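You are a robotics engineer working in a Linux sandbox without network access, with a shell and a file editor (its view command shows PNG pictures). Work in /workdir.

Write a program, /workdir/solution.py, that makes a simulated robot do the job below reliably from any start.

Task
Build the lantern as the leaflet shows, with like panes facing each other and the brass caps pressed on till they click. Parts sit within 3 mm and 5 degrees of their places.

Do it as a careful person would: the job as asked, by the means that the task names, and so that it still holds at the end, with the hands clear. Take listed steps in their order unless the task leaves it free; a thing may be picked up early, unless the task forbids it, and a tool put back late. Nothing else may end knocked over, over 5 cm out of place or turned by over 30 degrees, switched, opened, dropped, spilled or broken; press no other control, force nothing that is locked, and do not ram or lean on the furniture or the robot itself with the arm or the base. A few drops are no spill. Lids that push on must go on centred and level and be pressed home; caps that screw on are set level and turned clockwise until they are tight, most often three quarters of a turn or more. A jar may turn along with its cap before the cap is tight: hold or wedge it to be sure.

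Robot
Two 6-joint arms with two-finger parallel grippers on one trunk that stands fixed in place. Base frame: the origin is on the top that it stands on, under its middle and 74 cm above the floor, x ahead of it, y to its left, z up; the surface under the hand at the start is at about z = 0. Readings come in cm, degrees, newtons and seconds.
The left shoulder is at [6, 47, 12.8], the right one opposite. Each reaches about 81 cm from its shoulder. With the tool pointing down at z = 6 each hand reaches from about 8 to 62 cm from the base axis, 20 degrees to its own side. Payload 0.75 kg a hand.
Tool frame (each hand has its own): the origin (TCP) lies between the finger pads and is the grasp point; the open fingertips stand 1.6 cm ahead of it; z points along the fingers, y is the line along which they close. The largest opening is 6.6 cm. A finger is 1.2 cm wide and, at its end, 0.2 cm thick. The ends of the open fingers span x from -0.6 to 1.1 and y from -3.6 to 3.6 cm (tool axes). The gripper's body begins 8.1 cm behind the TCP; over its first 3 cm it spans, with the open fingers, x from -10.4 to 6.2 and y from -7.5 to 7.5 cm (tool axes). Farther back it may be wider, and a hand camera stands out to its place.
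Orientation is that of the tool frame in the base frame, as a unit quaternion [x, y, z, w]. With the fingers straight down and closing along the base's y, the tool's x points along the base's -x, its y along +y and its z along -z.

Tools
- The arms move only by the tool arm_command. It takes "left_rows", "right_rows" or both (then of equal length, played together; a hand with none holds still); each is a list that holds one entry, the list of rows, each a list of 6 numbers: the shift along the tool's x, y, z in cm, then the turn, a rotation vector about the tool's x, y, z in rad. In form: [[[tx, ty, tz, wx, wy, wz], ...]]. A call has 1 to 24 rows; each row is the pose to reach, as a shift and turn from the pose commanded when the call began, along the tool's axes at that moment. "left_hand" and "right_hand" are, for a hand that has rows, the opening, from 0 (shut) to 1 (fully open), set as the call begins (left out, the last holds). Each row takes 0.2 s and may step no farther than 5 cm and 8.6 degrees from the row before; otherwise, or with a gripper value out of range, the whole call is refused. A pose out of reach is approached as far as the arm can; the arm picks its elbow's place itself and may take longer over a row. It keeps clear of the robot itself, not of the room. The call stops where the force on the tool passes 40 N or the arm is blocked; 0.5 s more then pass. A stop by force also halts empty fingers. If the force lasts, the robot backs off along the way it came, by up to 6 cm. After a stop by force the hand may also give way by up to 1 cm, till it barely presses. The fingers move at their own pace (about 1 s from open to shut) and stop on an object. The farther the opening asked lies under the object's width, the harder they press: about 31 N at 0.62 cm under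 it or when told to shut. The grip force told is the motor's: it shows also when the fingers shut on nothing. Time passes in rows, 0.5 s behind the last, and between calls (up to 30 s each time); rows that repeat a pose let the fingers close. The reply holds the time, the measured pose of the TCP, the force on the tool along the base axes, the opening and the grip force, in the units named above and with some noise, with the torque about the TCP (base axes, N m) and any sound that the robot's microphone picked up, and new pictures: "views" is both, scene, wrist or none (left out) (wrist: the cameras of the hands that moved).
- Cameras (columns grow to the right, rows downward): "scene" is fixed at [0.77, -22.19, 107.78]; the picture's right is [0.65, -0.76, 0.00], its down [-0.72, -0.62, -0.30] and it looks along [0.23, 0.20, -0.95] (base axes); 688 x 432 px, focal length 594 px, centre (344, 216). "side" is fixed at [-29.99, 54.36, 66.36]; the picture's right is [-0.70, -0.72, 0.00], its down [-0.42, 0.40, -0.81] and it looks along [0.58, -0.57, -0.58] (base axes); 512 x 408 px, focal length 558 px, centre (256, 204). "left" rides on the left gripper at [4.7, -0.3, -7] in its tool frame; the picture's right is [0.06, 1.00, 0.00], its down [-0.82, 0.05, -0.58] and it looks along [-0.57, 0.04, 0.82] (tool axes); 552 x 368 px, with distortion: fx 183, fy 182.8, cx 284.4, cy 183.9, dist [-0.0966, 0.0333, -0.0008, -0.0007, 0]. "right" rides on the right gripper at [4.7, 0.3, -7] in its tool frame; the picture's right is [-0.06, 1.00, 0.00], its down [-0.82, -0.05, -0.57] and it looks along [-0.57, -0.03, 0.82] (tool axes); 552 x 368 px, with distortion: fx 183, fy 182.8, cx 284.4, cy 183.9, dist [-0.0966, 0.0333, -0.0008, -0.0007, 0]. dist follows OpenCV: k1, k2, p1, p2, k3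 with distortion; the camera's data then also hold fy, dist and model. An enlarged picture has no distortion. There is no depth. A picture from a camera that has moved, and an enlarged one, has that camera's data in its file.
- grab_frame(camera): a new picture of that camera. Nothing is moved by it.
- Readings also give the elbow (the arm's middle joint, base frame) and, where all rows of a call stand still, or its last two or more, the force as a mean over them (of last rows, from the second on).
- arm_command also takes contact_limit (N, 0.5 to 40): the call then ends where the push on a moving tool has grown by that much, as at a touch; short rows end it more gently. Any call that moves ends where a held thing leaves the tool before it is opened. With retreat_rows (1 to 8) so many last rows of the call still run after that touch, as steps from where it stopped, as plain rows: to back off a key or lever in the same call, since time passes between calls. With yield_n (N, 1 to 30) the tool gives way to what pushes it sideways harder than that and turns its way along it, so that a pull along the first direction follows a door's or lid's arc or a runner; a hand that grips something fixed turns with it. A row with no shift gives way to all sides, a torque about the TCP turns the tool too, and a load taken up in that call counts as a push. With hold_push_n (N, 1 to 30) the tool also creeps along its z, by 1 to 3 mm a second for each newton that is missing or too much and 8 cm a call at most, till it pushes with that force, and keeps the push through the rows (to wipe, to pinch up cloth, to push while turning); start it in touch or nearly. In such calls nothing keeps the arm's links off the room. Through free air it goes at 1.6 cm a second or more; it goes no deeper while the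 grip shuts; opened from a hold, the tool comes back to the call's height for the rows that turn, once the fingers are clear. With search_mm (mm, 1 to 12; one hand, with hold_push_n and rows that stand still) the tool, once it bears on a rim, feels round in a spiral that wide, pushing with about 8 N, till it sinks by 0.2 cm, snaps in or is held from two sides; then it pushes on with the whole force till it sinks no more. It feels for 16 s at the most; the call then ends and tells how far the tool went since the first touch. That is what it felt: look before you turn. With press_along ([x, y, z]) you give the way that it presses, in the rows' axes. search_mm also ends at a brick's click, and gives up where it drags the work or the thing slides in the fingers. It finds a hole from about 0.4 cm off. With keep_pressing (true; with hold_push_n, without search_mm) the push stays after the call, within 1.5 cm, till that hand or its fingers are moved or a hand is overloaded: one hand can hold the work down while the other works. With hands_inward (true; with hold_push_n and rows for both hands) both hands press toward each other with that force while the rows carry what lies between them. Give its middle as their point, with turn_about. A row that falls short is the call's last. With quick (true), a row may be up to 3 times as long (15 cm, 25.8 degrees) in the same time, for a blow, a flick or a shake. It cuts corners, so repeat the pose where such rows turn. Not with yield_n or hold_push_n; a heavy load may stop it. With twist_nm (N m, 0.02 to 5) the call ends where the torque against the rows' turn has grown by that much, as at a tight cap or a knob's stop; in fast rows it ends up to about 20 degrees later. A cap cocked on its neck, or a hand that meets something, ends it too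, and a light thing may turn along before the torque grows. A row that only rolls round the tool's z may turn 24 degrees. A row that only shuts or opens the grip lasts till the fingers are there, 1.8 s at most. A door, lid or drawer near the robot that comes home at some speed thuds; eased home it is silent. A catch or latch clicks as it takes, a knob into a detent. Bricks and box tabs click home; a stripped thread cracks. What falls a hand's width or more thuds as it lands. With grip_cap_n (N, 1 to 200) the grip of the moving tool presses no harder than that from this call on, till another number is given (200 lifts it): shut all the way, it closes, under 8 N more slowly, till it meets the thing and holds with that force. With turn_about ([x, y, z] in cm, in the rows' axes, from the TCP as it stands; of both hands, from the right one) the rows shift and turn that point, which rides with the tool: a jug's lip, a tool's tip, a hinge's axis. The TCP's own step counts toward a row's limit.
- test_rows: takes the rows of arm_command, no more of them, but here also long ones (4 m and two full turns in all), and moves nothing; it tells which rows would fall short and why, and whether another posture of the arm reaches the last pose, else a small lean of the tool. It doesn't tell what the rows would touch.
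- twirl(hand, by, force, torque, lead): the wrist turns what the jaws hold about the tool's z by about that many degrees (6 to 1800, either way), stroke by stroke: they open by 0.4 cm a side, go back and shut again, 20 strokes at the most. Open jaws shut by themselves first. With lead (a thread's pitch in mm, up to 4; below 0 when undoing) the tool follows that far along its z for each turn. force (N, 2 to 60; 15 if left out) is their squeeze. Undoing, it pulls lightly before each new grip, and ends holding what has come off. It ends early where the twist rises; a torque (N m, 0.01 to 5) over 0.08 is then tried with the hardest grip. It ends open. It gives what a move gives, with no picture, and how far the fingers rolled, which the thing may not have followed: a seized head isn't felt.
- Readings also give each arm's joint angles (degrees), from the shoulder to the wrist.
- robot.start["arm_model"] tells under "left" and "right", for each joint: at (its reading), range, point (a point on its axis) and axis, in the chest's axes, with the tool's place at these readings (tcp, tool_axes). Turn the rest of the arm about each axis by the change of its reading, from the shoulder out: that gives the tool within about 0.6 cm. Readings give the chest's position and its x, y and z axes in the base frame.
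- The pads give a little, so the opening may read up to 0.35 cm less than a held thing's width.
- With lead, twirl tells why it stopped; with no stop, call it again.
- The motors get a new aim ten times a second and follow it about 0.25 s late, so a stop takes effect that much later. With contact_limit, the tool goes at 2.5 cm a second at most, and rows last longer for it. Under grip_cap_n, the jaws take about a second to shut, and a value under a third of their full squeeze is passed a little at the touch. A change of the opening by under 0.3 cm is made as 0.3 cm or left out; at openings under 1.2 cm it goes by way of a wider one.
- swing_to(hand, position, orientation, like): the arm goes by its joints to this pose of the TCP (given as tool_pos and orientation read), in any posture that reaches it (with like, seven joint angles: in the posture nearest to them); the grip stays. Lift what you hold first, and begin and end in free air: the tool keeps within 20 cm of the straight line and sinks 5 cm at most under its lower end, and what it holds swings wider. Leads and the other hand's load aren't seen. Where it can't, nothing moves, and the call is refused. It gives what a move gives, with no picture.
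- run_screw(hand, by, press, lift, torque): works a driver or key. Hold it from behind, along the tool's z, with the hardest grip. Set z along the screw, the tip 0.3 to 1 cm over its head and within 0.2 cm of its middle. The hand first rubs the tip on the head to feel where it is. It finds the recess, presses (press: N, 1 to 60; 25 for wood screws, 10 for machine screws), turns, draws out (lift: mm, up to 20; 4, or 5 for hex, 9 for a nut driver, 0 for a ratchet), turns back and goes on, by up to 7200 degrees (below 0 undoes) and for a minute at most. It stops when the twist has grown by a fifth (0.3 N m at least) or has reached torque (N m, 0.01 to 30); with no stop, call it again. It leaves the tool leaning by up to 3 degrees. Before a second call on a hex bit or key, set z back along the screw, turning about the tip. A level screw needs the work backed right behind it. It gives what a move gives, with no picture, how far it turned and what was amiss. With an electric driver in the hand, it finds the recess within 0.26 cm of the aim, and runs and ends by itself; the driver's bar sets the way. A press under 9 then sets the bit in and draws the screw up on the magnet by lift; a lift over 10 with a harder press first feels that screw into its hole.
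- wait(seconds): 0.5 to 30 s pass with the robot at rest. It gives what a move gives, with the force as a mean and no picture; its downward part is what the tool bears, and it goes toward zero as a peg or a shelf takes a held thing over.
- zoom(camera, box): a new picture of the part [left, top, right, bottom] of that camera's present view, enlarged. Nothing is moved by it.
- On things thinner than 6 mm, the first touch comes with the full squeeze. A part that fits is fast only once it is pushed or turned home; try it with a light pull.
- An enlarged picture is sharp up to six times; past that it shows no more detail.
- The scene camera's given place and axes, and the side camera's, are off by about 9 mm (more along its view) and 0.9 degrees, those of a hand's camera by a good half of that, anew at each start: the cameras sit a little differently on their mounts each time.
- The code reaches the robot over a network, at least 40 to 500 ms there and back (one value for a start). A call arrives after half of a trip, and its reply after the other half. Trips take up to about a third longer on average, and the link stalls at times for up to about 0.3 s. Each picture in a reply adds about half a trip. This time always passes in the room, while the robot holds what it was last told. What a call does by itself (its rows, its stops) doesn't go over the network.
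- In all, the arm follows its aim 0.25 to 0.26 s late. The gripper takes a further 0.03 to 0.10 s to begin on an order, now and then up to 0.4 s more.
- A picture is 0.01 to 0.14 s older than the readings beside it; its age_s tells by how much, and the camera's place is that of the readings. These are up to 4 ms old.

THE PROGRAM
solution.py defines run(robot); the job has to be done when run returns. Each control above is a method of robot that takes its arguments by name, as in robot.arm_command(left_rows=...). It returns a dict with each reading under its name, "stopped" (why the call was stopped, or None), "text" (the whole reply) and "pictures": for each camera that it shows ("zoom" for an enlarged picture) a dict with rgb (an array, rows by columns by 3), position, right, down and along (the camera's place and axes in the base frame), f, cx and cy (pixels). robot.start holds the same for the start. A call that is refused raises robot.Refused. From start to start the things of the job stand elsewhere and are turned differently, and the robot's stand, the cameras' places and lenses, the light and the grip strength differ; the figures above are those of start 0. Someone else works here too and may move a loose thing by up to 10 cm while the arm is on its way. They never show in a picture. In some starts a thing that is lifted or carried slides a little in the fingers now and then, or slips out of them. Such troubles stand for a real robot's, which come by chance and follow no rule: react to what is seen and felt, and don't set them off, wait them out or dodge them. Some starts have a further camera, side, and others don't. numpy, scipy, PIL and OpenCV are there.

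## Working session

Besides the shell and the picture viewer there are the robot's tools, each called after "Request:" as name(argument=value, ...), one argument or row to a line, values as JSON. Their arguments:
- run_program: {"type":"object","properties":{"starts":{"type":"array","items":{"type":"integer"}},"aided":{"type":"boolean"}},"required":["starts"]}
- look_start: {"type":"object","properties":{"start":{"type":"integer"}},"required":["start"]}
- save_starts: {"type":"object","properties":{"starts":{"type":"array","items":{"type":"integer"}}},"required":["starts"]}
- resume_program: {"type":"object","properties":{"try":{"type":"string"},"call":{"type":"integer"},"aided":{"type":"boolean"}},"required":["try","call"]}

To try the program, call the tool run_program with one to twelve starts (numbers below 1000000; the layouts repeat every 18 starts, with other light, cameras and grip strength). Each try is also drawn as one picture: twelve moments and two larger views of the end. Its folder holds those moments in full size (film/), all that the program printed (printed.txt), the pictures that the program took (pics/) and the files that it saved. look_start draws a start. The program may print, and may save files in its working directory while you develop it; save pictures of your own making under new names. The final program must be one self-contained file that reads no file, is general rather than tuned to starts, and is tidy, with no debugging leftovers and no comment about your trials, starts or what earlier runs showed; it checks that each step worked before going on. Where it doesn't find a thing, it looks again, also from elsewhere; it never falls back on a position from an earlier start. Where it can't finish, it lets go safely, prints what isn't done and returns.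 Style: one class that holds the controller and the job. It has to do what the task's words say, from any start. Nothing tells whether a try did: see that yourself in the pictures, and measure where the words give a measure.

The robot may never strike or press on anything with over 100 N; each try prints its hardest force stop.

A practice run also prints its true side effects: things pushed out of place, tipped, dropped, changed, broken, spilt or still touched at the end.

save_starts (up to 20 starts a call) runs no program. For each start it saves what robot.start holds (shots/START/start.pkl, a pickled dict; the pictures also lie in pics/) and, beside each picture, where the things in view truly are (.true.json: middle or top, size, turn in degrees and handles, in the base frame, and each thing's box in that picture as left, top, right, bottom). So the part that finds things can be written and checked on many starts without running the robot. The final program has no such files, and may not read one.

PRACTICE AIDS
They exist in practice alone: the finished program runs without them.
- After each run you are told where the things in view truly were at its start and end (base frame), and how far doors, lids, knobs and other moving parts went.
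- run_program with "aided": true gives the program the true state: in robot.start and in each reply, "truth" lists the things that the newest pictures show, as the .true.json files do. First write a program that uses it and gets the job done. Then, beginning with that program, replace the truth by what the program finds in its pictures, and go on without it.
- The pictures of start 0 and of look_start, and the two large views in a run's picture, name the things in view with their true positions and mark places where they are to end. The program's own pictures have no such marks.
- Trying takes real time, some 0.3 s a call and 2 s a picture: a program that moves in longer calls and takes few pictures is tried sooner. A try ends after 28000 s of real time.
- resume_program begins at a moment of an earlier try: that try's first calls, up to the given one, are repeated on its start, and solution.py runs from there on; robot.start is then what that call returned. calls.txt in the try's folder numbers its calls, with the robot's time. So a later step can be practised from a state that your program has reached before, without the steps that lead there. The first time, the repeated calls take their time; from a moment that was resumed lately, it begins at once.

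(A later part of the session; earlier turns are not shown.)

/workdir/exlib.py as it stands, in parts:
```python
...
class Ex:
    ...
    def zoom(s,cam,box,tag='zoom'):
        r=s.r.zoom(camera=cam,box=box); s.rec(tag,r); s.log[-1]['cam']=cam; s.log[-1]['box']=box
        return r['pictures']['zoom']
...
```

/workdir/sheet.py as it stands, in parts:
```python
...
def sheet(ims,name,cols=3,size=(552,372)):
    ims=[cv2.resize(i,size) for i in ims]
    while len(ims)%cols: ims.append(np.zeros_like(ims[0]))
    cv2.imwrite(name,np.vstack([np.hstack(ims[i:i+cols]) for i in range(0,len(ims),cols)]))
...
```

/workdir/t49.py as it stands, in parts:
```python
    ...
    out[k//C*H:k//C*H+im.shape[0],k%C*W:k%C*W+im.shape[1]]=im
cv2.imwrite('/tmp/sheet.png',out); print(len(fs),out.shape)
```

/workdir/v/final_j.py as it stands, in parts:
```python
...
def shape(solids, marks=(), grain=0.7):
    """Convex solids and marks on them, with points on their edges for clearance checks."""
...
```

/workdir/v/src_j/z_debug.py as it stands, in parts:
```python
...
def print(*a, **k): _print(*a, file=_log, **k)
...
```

View /workdir/runs/051_start317/film.png

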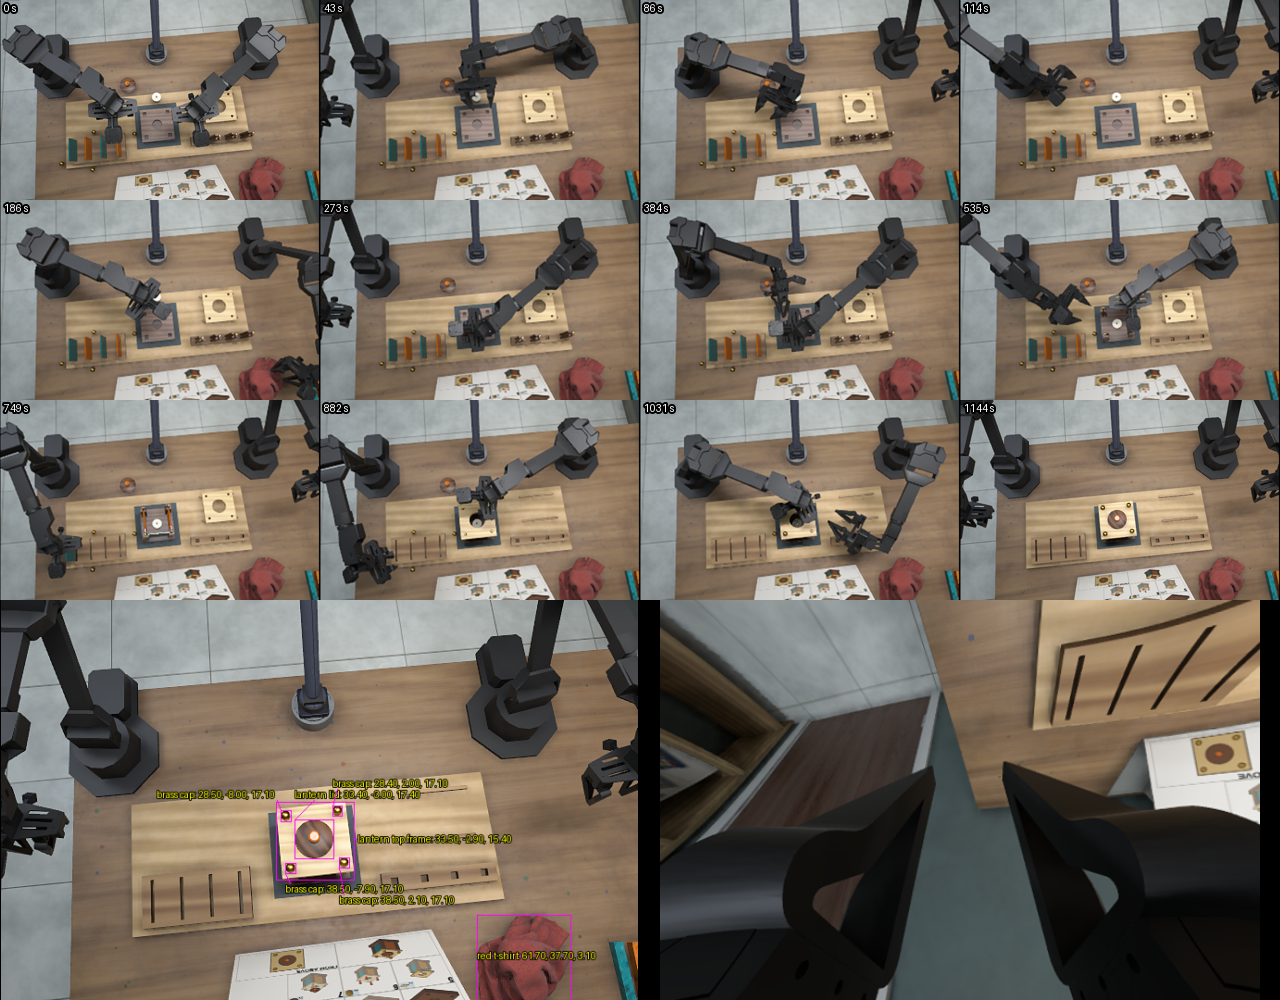

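View /workdir/runs/051_start323/film.png

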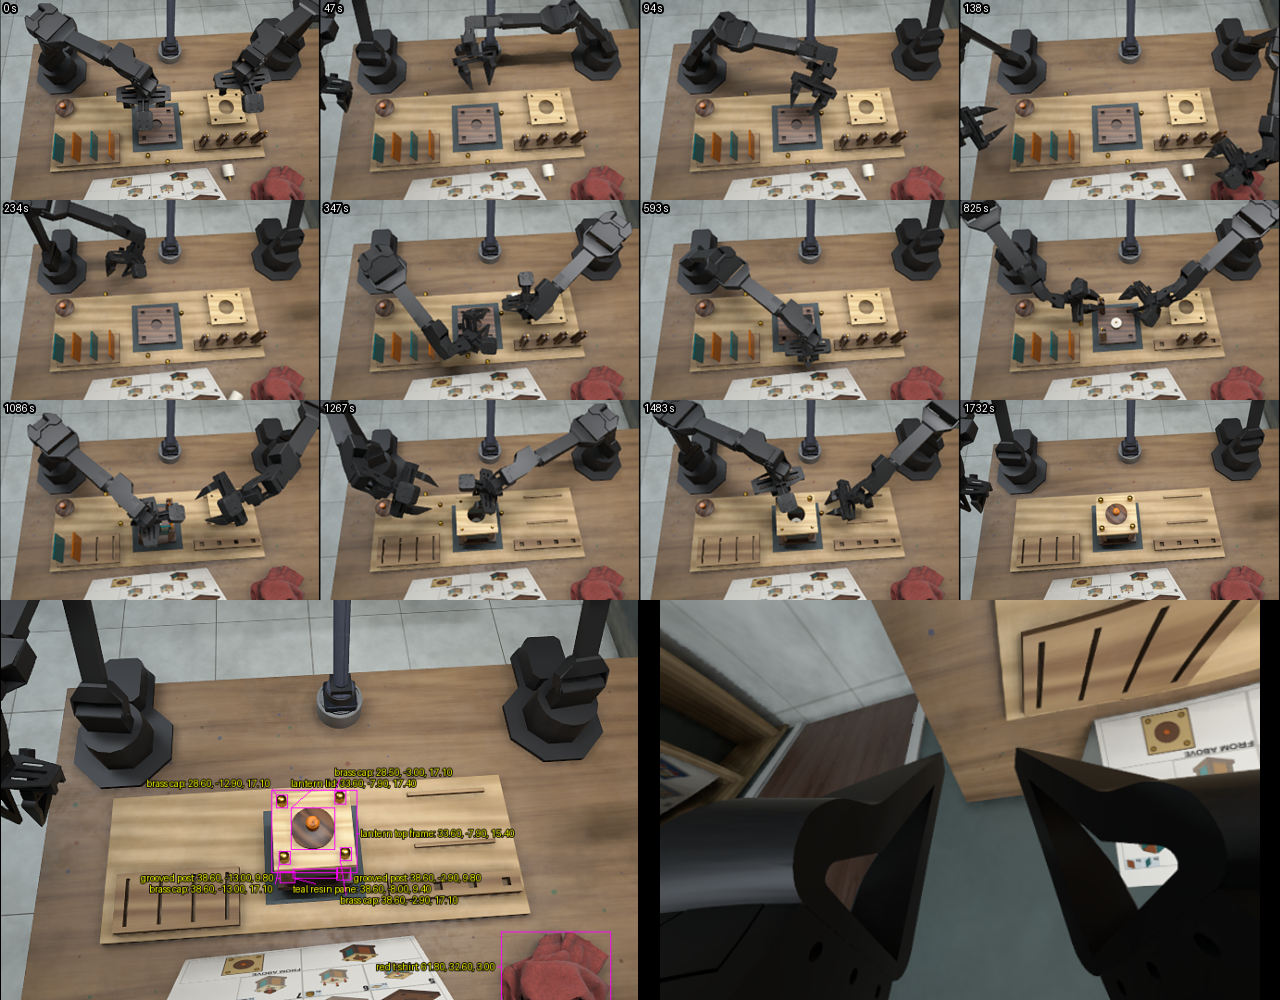

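```bash
cd /workdir; awk '$2>235 && $2<420' runs/051_start317/calls.txt | awk '{printf "%s:%s:%s ", $1,$2,substr($4,1,3)} END{print ""}'; ls runs/051_start317/pics/*.png | xargs -n1 basename | cut -c1-3 | tr '\n' ' ' | cut -c1-500
```

```text
103:241.5:arm 104:245.8:arm 105:246.0:zoo 106:247.9:arm 107:250.9:arm 108:252.0:arm 109:253.8:arm 110:256.1:arm 111:261.4:arm 112:267.3:arm 113:272.9:arm 114:279.5:arm 115:282.8:arm 116:283.0:zoo 117:283.4:zoo 118:285.2:arm 119:286.3:arm 120:287.6:arm 121:288.9:arm 122:289.1:zoo 123:289.5:zoo 124:291.5:arm 125:292.7:arm 126:293.8:arm 127:295.0:arm 128:301.9:arm 129:307.4:arm 130:312.1:arm 131:312.4:zoo 132:312.7:zoo 133:313.1:zoo 134:315.1:arm 135:316.3:arm 136:316.6:zoo 137:317.0:zoo 138:317.3:zoo 139:319.3:arm 140:321.4:arm 141:322.8:arm 142:323.0:zoo 143:324.4:arm 144:326.0:arm 145:328.9:arm 146:329.1:zoo 147:335.1:arm 148:335.3:zoo 149:341.4:arm 150:341.6:zoo 151:343.5:arm 152:346.6:arm 153:347.9:arm 154:349.6:arm 155:352.0:arm 156:358.1:arm 157:363.5:arm 158:369.3:arm 159:374.8:arm 160:381.5:arm 161:384.3:arm 162:384.5:zoo 163:384.9:zoo 164:386.6:arm 165:387.8:arm 166:389.1:arm 167:389.4:zoo 168:389.8:zoo 169:391.6:arm 170:392.7:arm 171:393.8:arm 172:394.9:arm 173:396.8:arm 174:398.3:arm 175:398.6:zoo 176:398.9:zoo 177:400.7:arm 178:402.3:arm 179:405.2:arm 180:405.5:zoo 181:405.8:zoo 182:406.1:zoo 183:414.8:arm 184:415.0:zoo 185:416.9:arm 
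000 000 000 000 008 012 015 018 022 025 031 035 038 040 043 046 051 052 053 054 055 056 058 061 062 063 067 068 071 072 076 077 078 082 083 084 088 089 091 095 107 108 112 113 121 122 126 127 131 144 145 151 152 161 162 163 166 167 168 172 177 179 181 196 197 201 202 209 210 215 216 217 219 231 232 233 239 240 241 245 246 250 251 252 254 263 264 267 268 272 273 278 279 280 282 292 293 294 298 299 300 304 305 309 310 311 315 326 327 328 333 334 335 344 348 351 359 360 364 365 372 373 377 378 381 
```

```bash
cd /workdir; cat > t57.py <<'EOF'
import sys,glob,cv2,numpy as np,os
run,a,b=sys.argv[1],float(sys.argv[2]),float(sys.argv[3])
Z=[l.split() for l in open(run+'/calls.txt') if l[0].isdigit() and 'zoom' in l]
fs=sorted(glob.glob(run+'/pics/*zoom.png')); print(len(Z),len(fs))
L=[(z,f) for z,f in zip(Z,fs) if a<=float(z[1])<=b]
W,H,C=260,200,6
out=np.zeros((H*((len(L)+C-1)//C),W*C,3),np.uint8)
for k,(z,f) in enumerate(L):
    im=cv2.imread(f); s=min(W/im.shape[1],H/im.shape[0]); im=cv2.resize(im,None,fx=s,fy=s,interpolation=cv2.INTER_AREA)[:H,:W]
    cv2.putText(im,'%s %s %s'%(z[0],z[1],os.path.basename(f)[:3]),(2,11),0,0.45,(0,255,255),1)
    out[k//C*H:k//C*H+im.shape[0],k%C*W:k%C*W+im.shape[1]]=im
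cv2.imwrite('/tmp/sheet.png',out); print(len(L),out.shape)
EOF
python3 t57.py runs/051_start317 240 410
```

```text
185 185
24 (800, 1560, 3)
```

View /tmp/sheet.png

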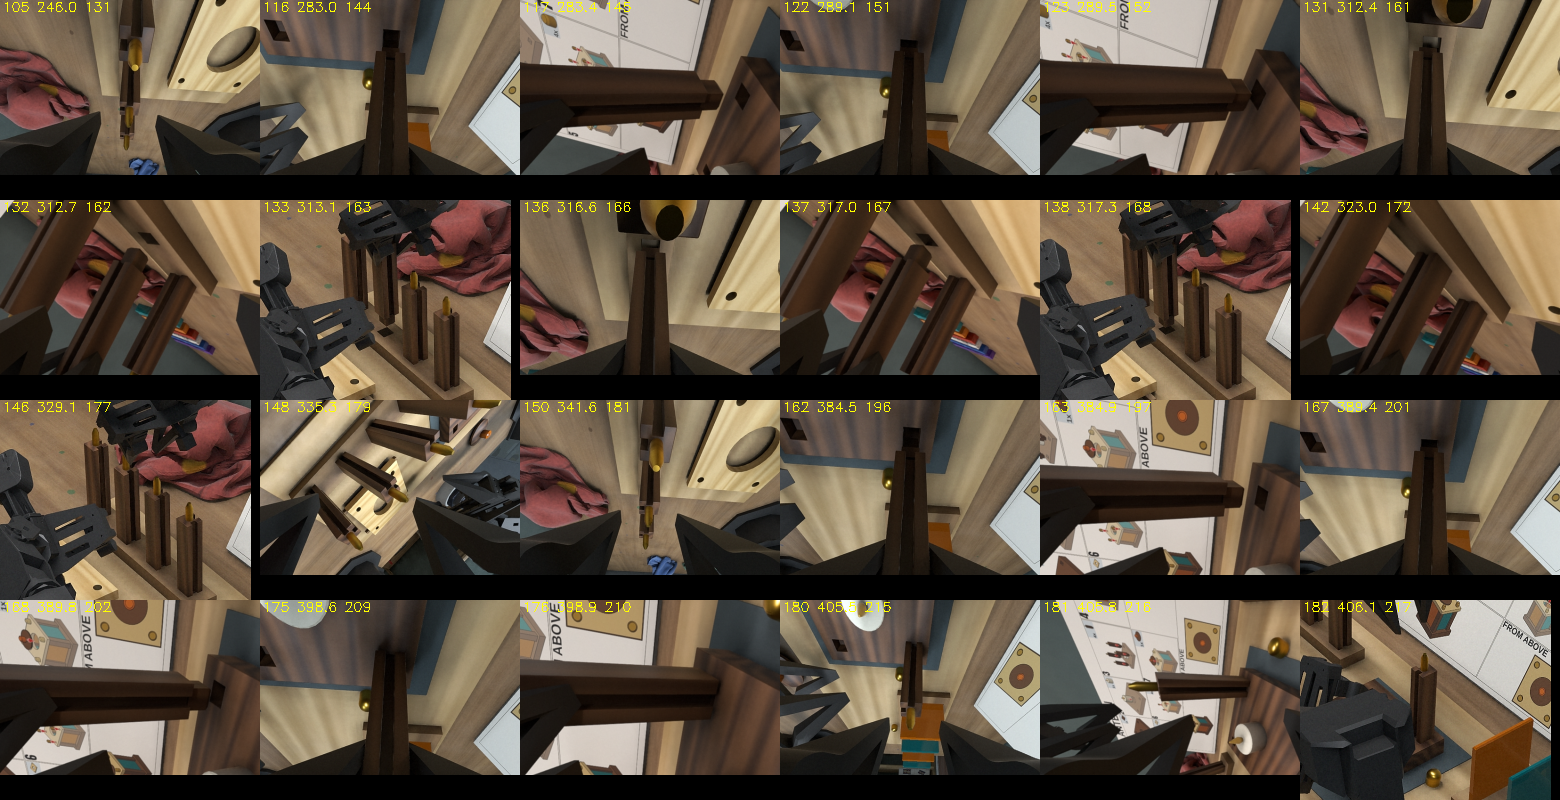

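View /workdir/runs/051_start324/film.png

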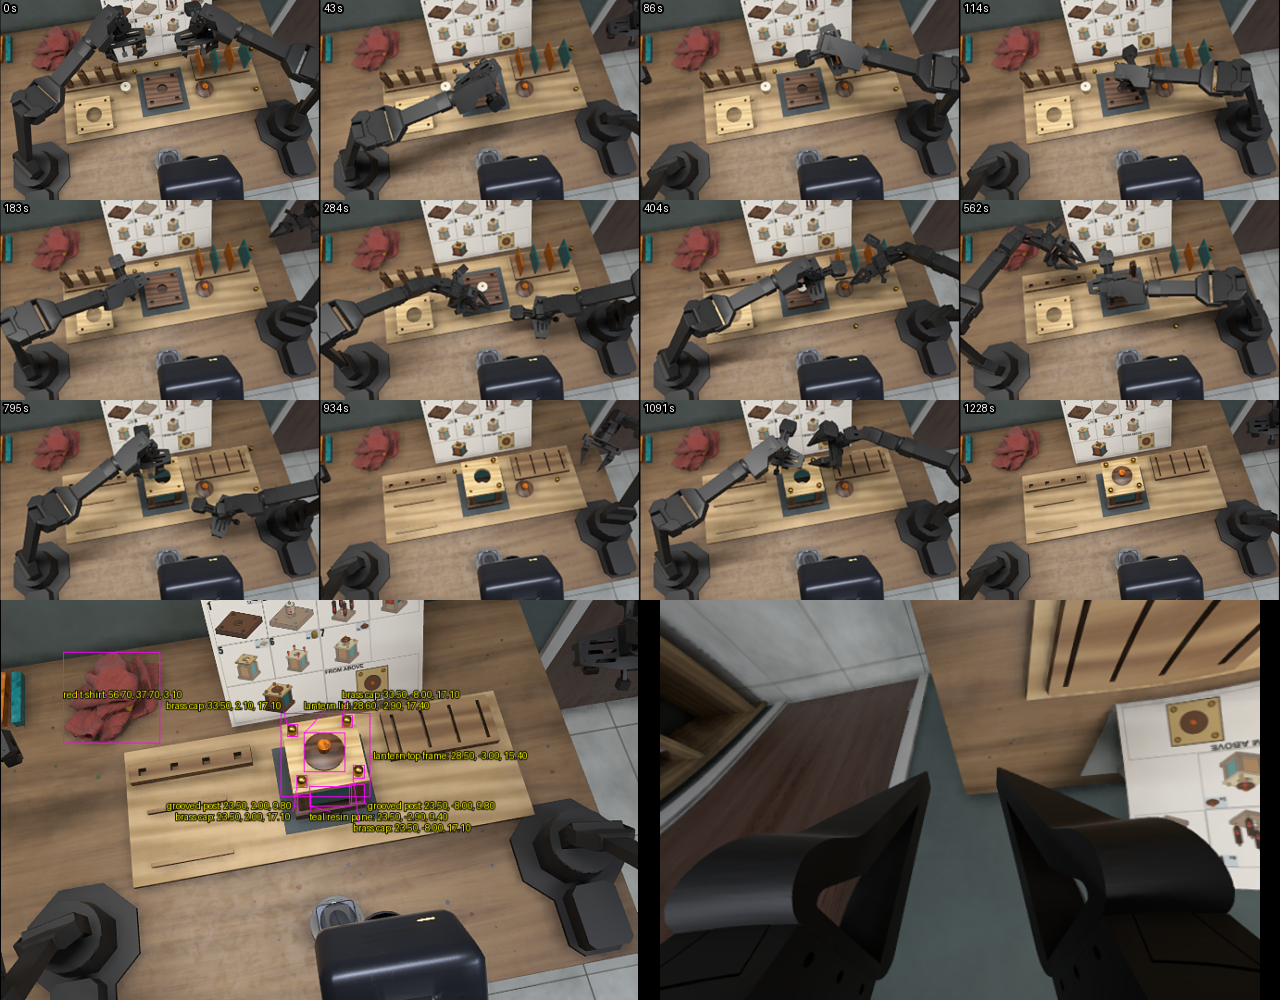

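```bash
cd /workdir; awk '$1+0>0{ if ($2-p>9) printf "%s:%s(+%.0f) ", $1,$2,$2-p; p=$2} END{print ""}' runs/051_start324/calls.txt; python3 t57.py runs/051_start324 780 1060
```

```text
67:172.2(+11) 101:255.6(+36) 278:519.7(+10) 440:795.5(+35) 532:956.2(+12) 
244 244
43 (1600, 1560, 3)
```

View /tmp/sheet.png

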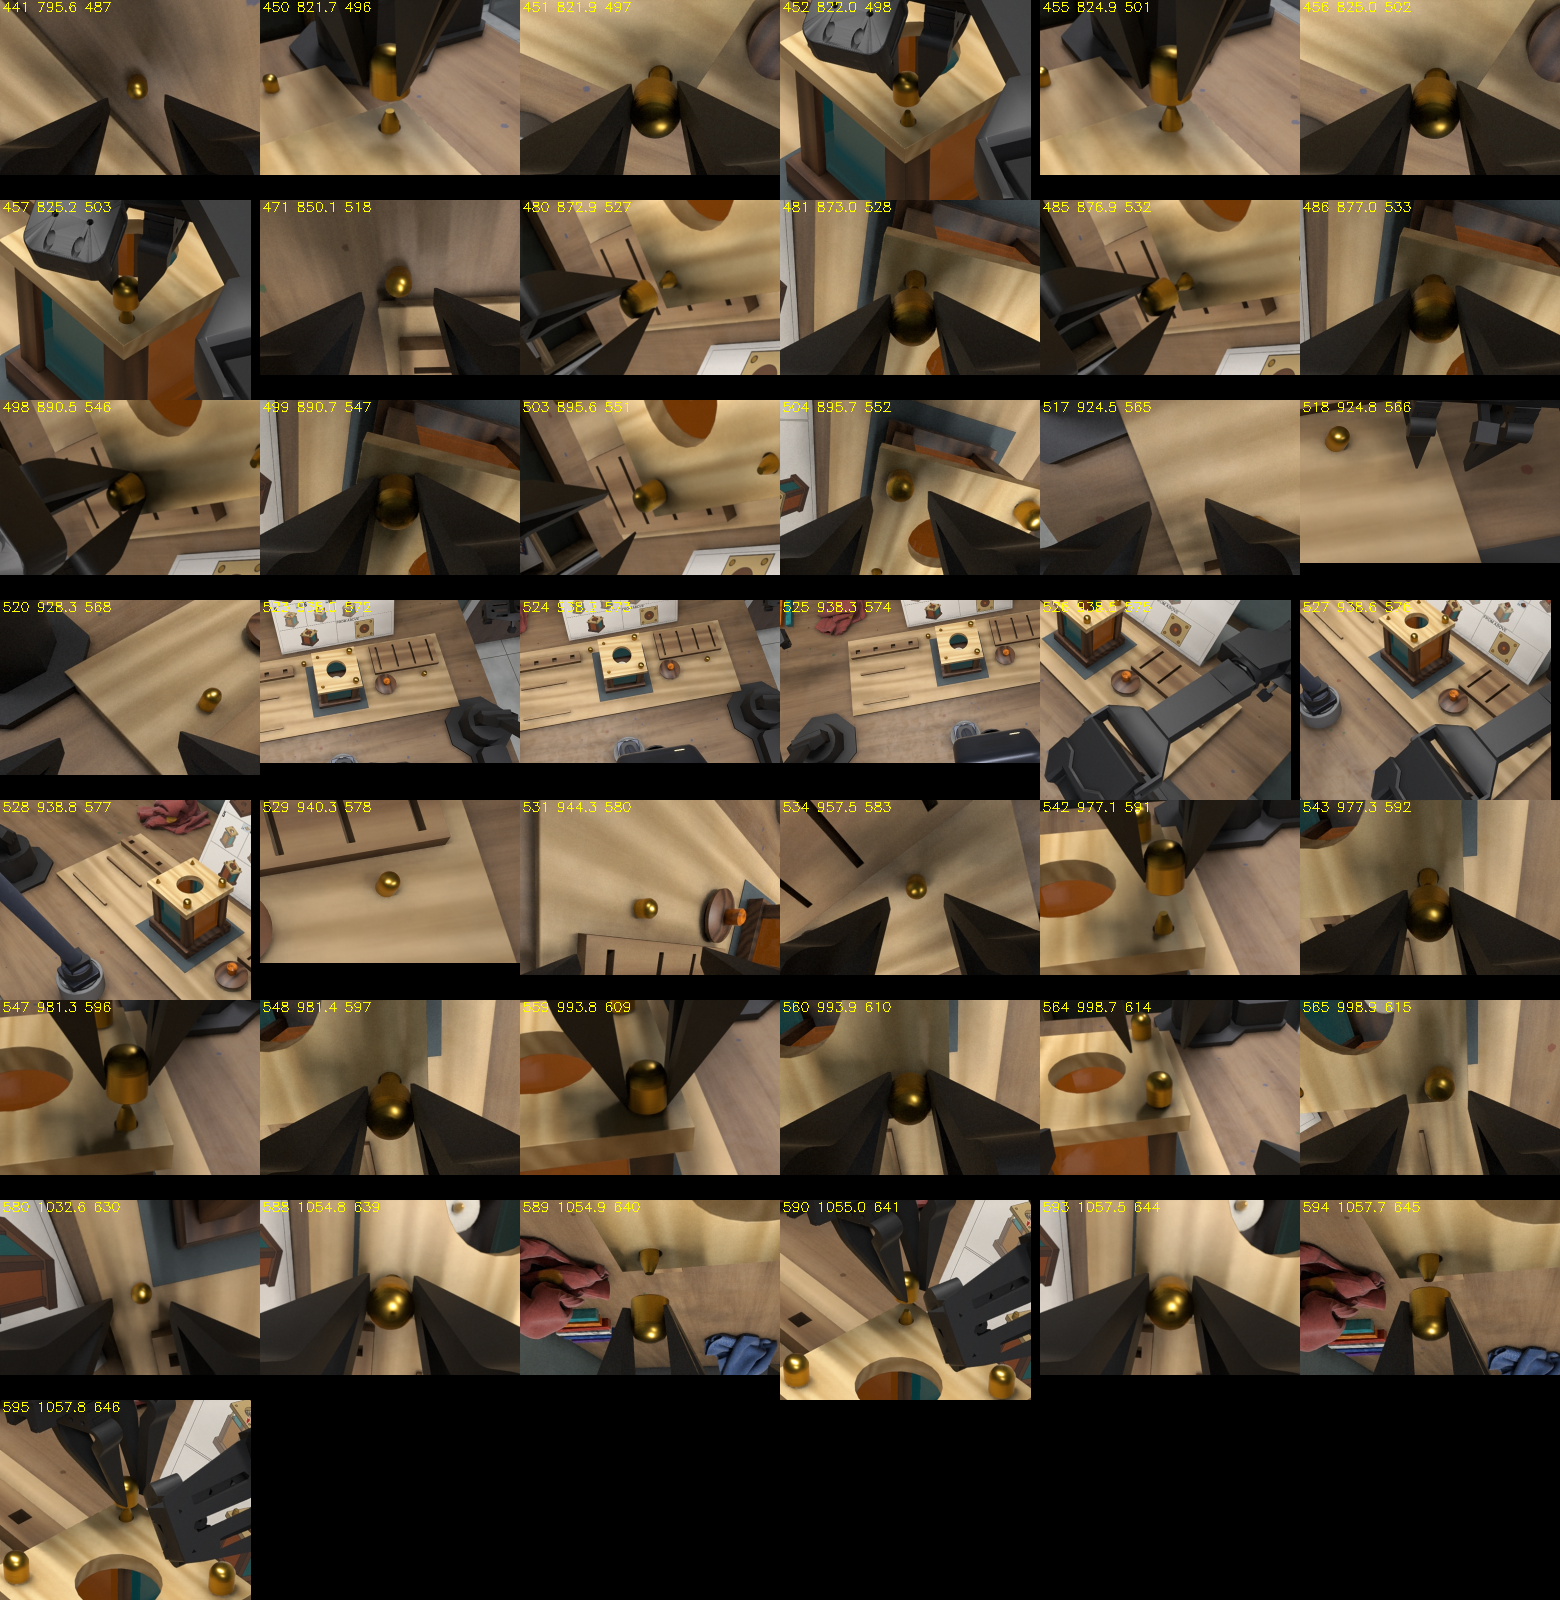

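```bash
cd /workdir; python3 t57.py runs/051_start324 1056 1230; awk '$2>1056 && $2<1175' runs/051_start324/calls.txt | awk '{printf "%s:%s:%s ", $1,$2,substr($4,1,1)} END{print ""}'
```

```text
244 244
28 (1000, 1560, 3)
591:1056.4:a 592:1057.4:a 593:1057.5:z 594:1057.7:z 595:1057.8:z 596:1059.3:a 597:1061.3:a 598:1062.3:a 599:1063.5:a 600:1064.7:a 601:1065.9:a 602:1066.9:a 603:1067.0:z 604:1067.2:z 605:1068.7:a 606:1070.1:a 607:1071.9:a 608:1072.0:z 609:1072.2:z 610:1072.4:z 611:1079.7:a 612:1080.5:a 613:1082.3:a 614:1083.8:a 615:1085.0:a 616:1086.2:a 617:1087.4:a 618:1088.6:a 619:1089.8:a 620:1091.0:a 621:1092.2:a 622:1093.6:a 623:1095.0:a 624:1103.7:a 625:1109.4:a 626:1111.6:a 627:1111.7:z 628:1113.4:a 629:1115.0:a 630:1116.6:a 631:1118.2:a 632:1118.3:z 633:1120.5:a 634:1123.0:a 635:1128.8:a 636:1129.0:z 637:1129.1:z 638:1130.6:a 639:1131.7:a 640:1131.8:z 641:1132.0:z 642:1133.4:a 643:1135.4:a 644:1136.4:a 645:1137.6:a 646:1138.8:a 647:1140.0:a 648:1141.0:a 649:1141.1:z 650:1141.3:z 651:1142.8:a 652:1144.2:a 653:1146.0:a 654:1146.1:z 655:1146.3:z 656:1146.5:z 657:1154.1:a 658:1155.3:a 659:1156.9:a 660:1157.9:a 661:1159.5:a 662:1160.7:a 663:1161.9:a 664:1163.1:a 665:1164.3:a 666:1165.3:a 667:1166.7:a 668:1168.1:a 669:1174.0:a 
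```

View /tmp/sheet.png

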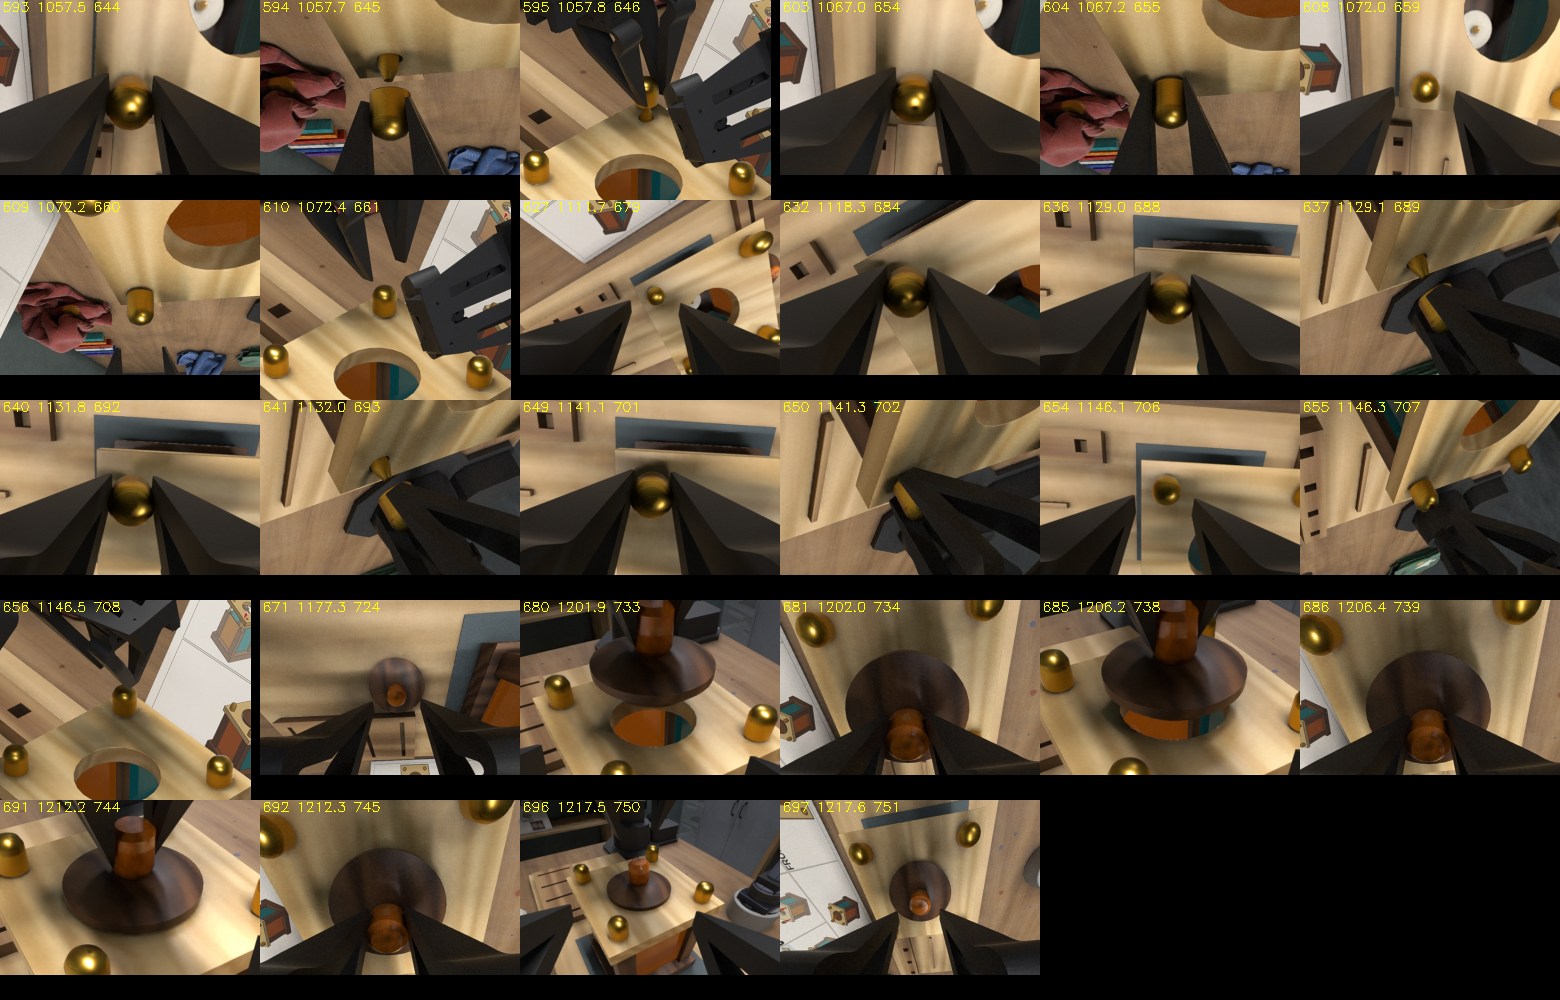

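```bash
cd /workdir; cmp solution.py v/final_j.py
```

```text
(no output)
```

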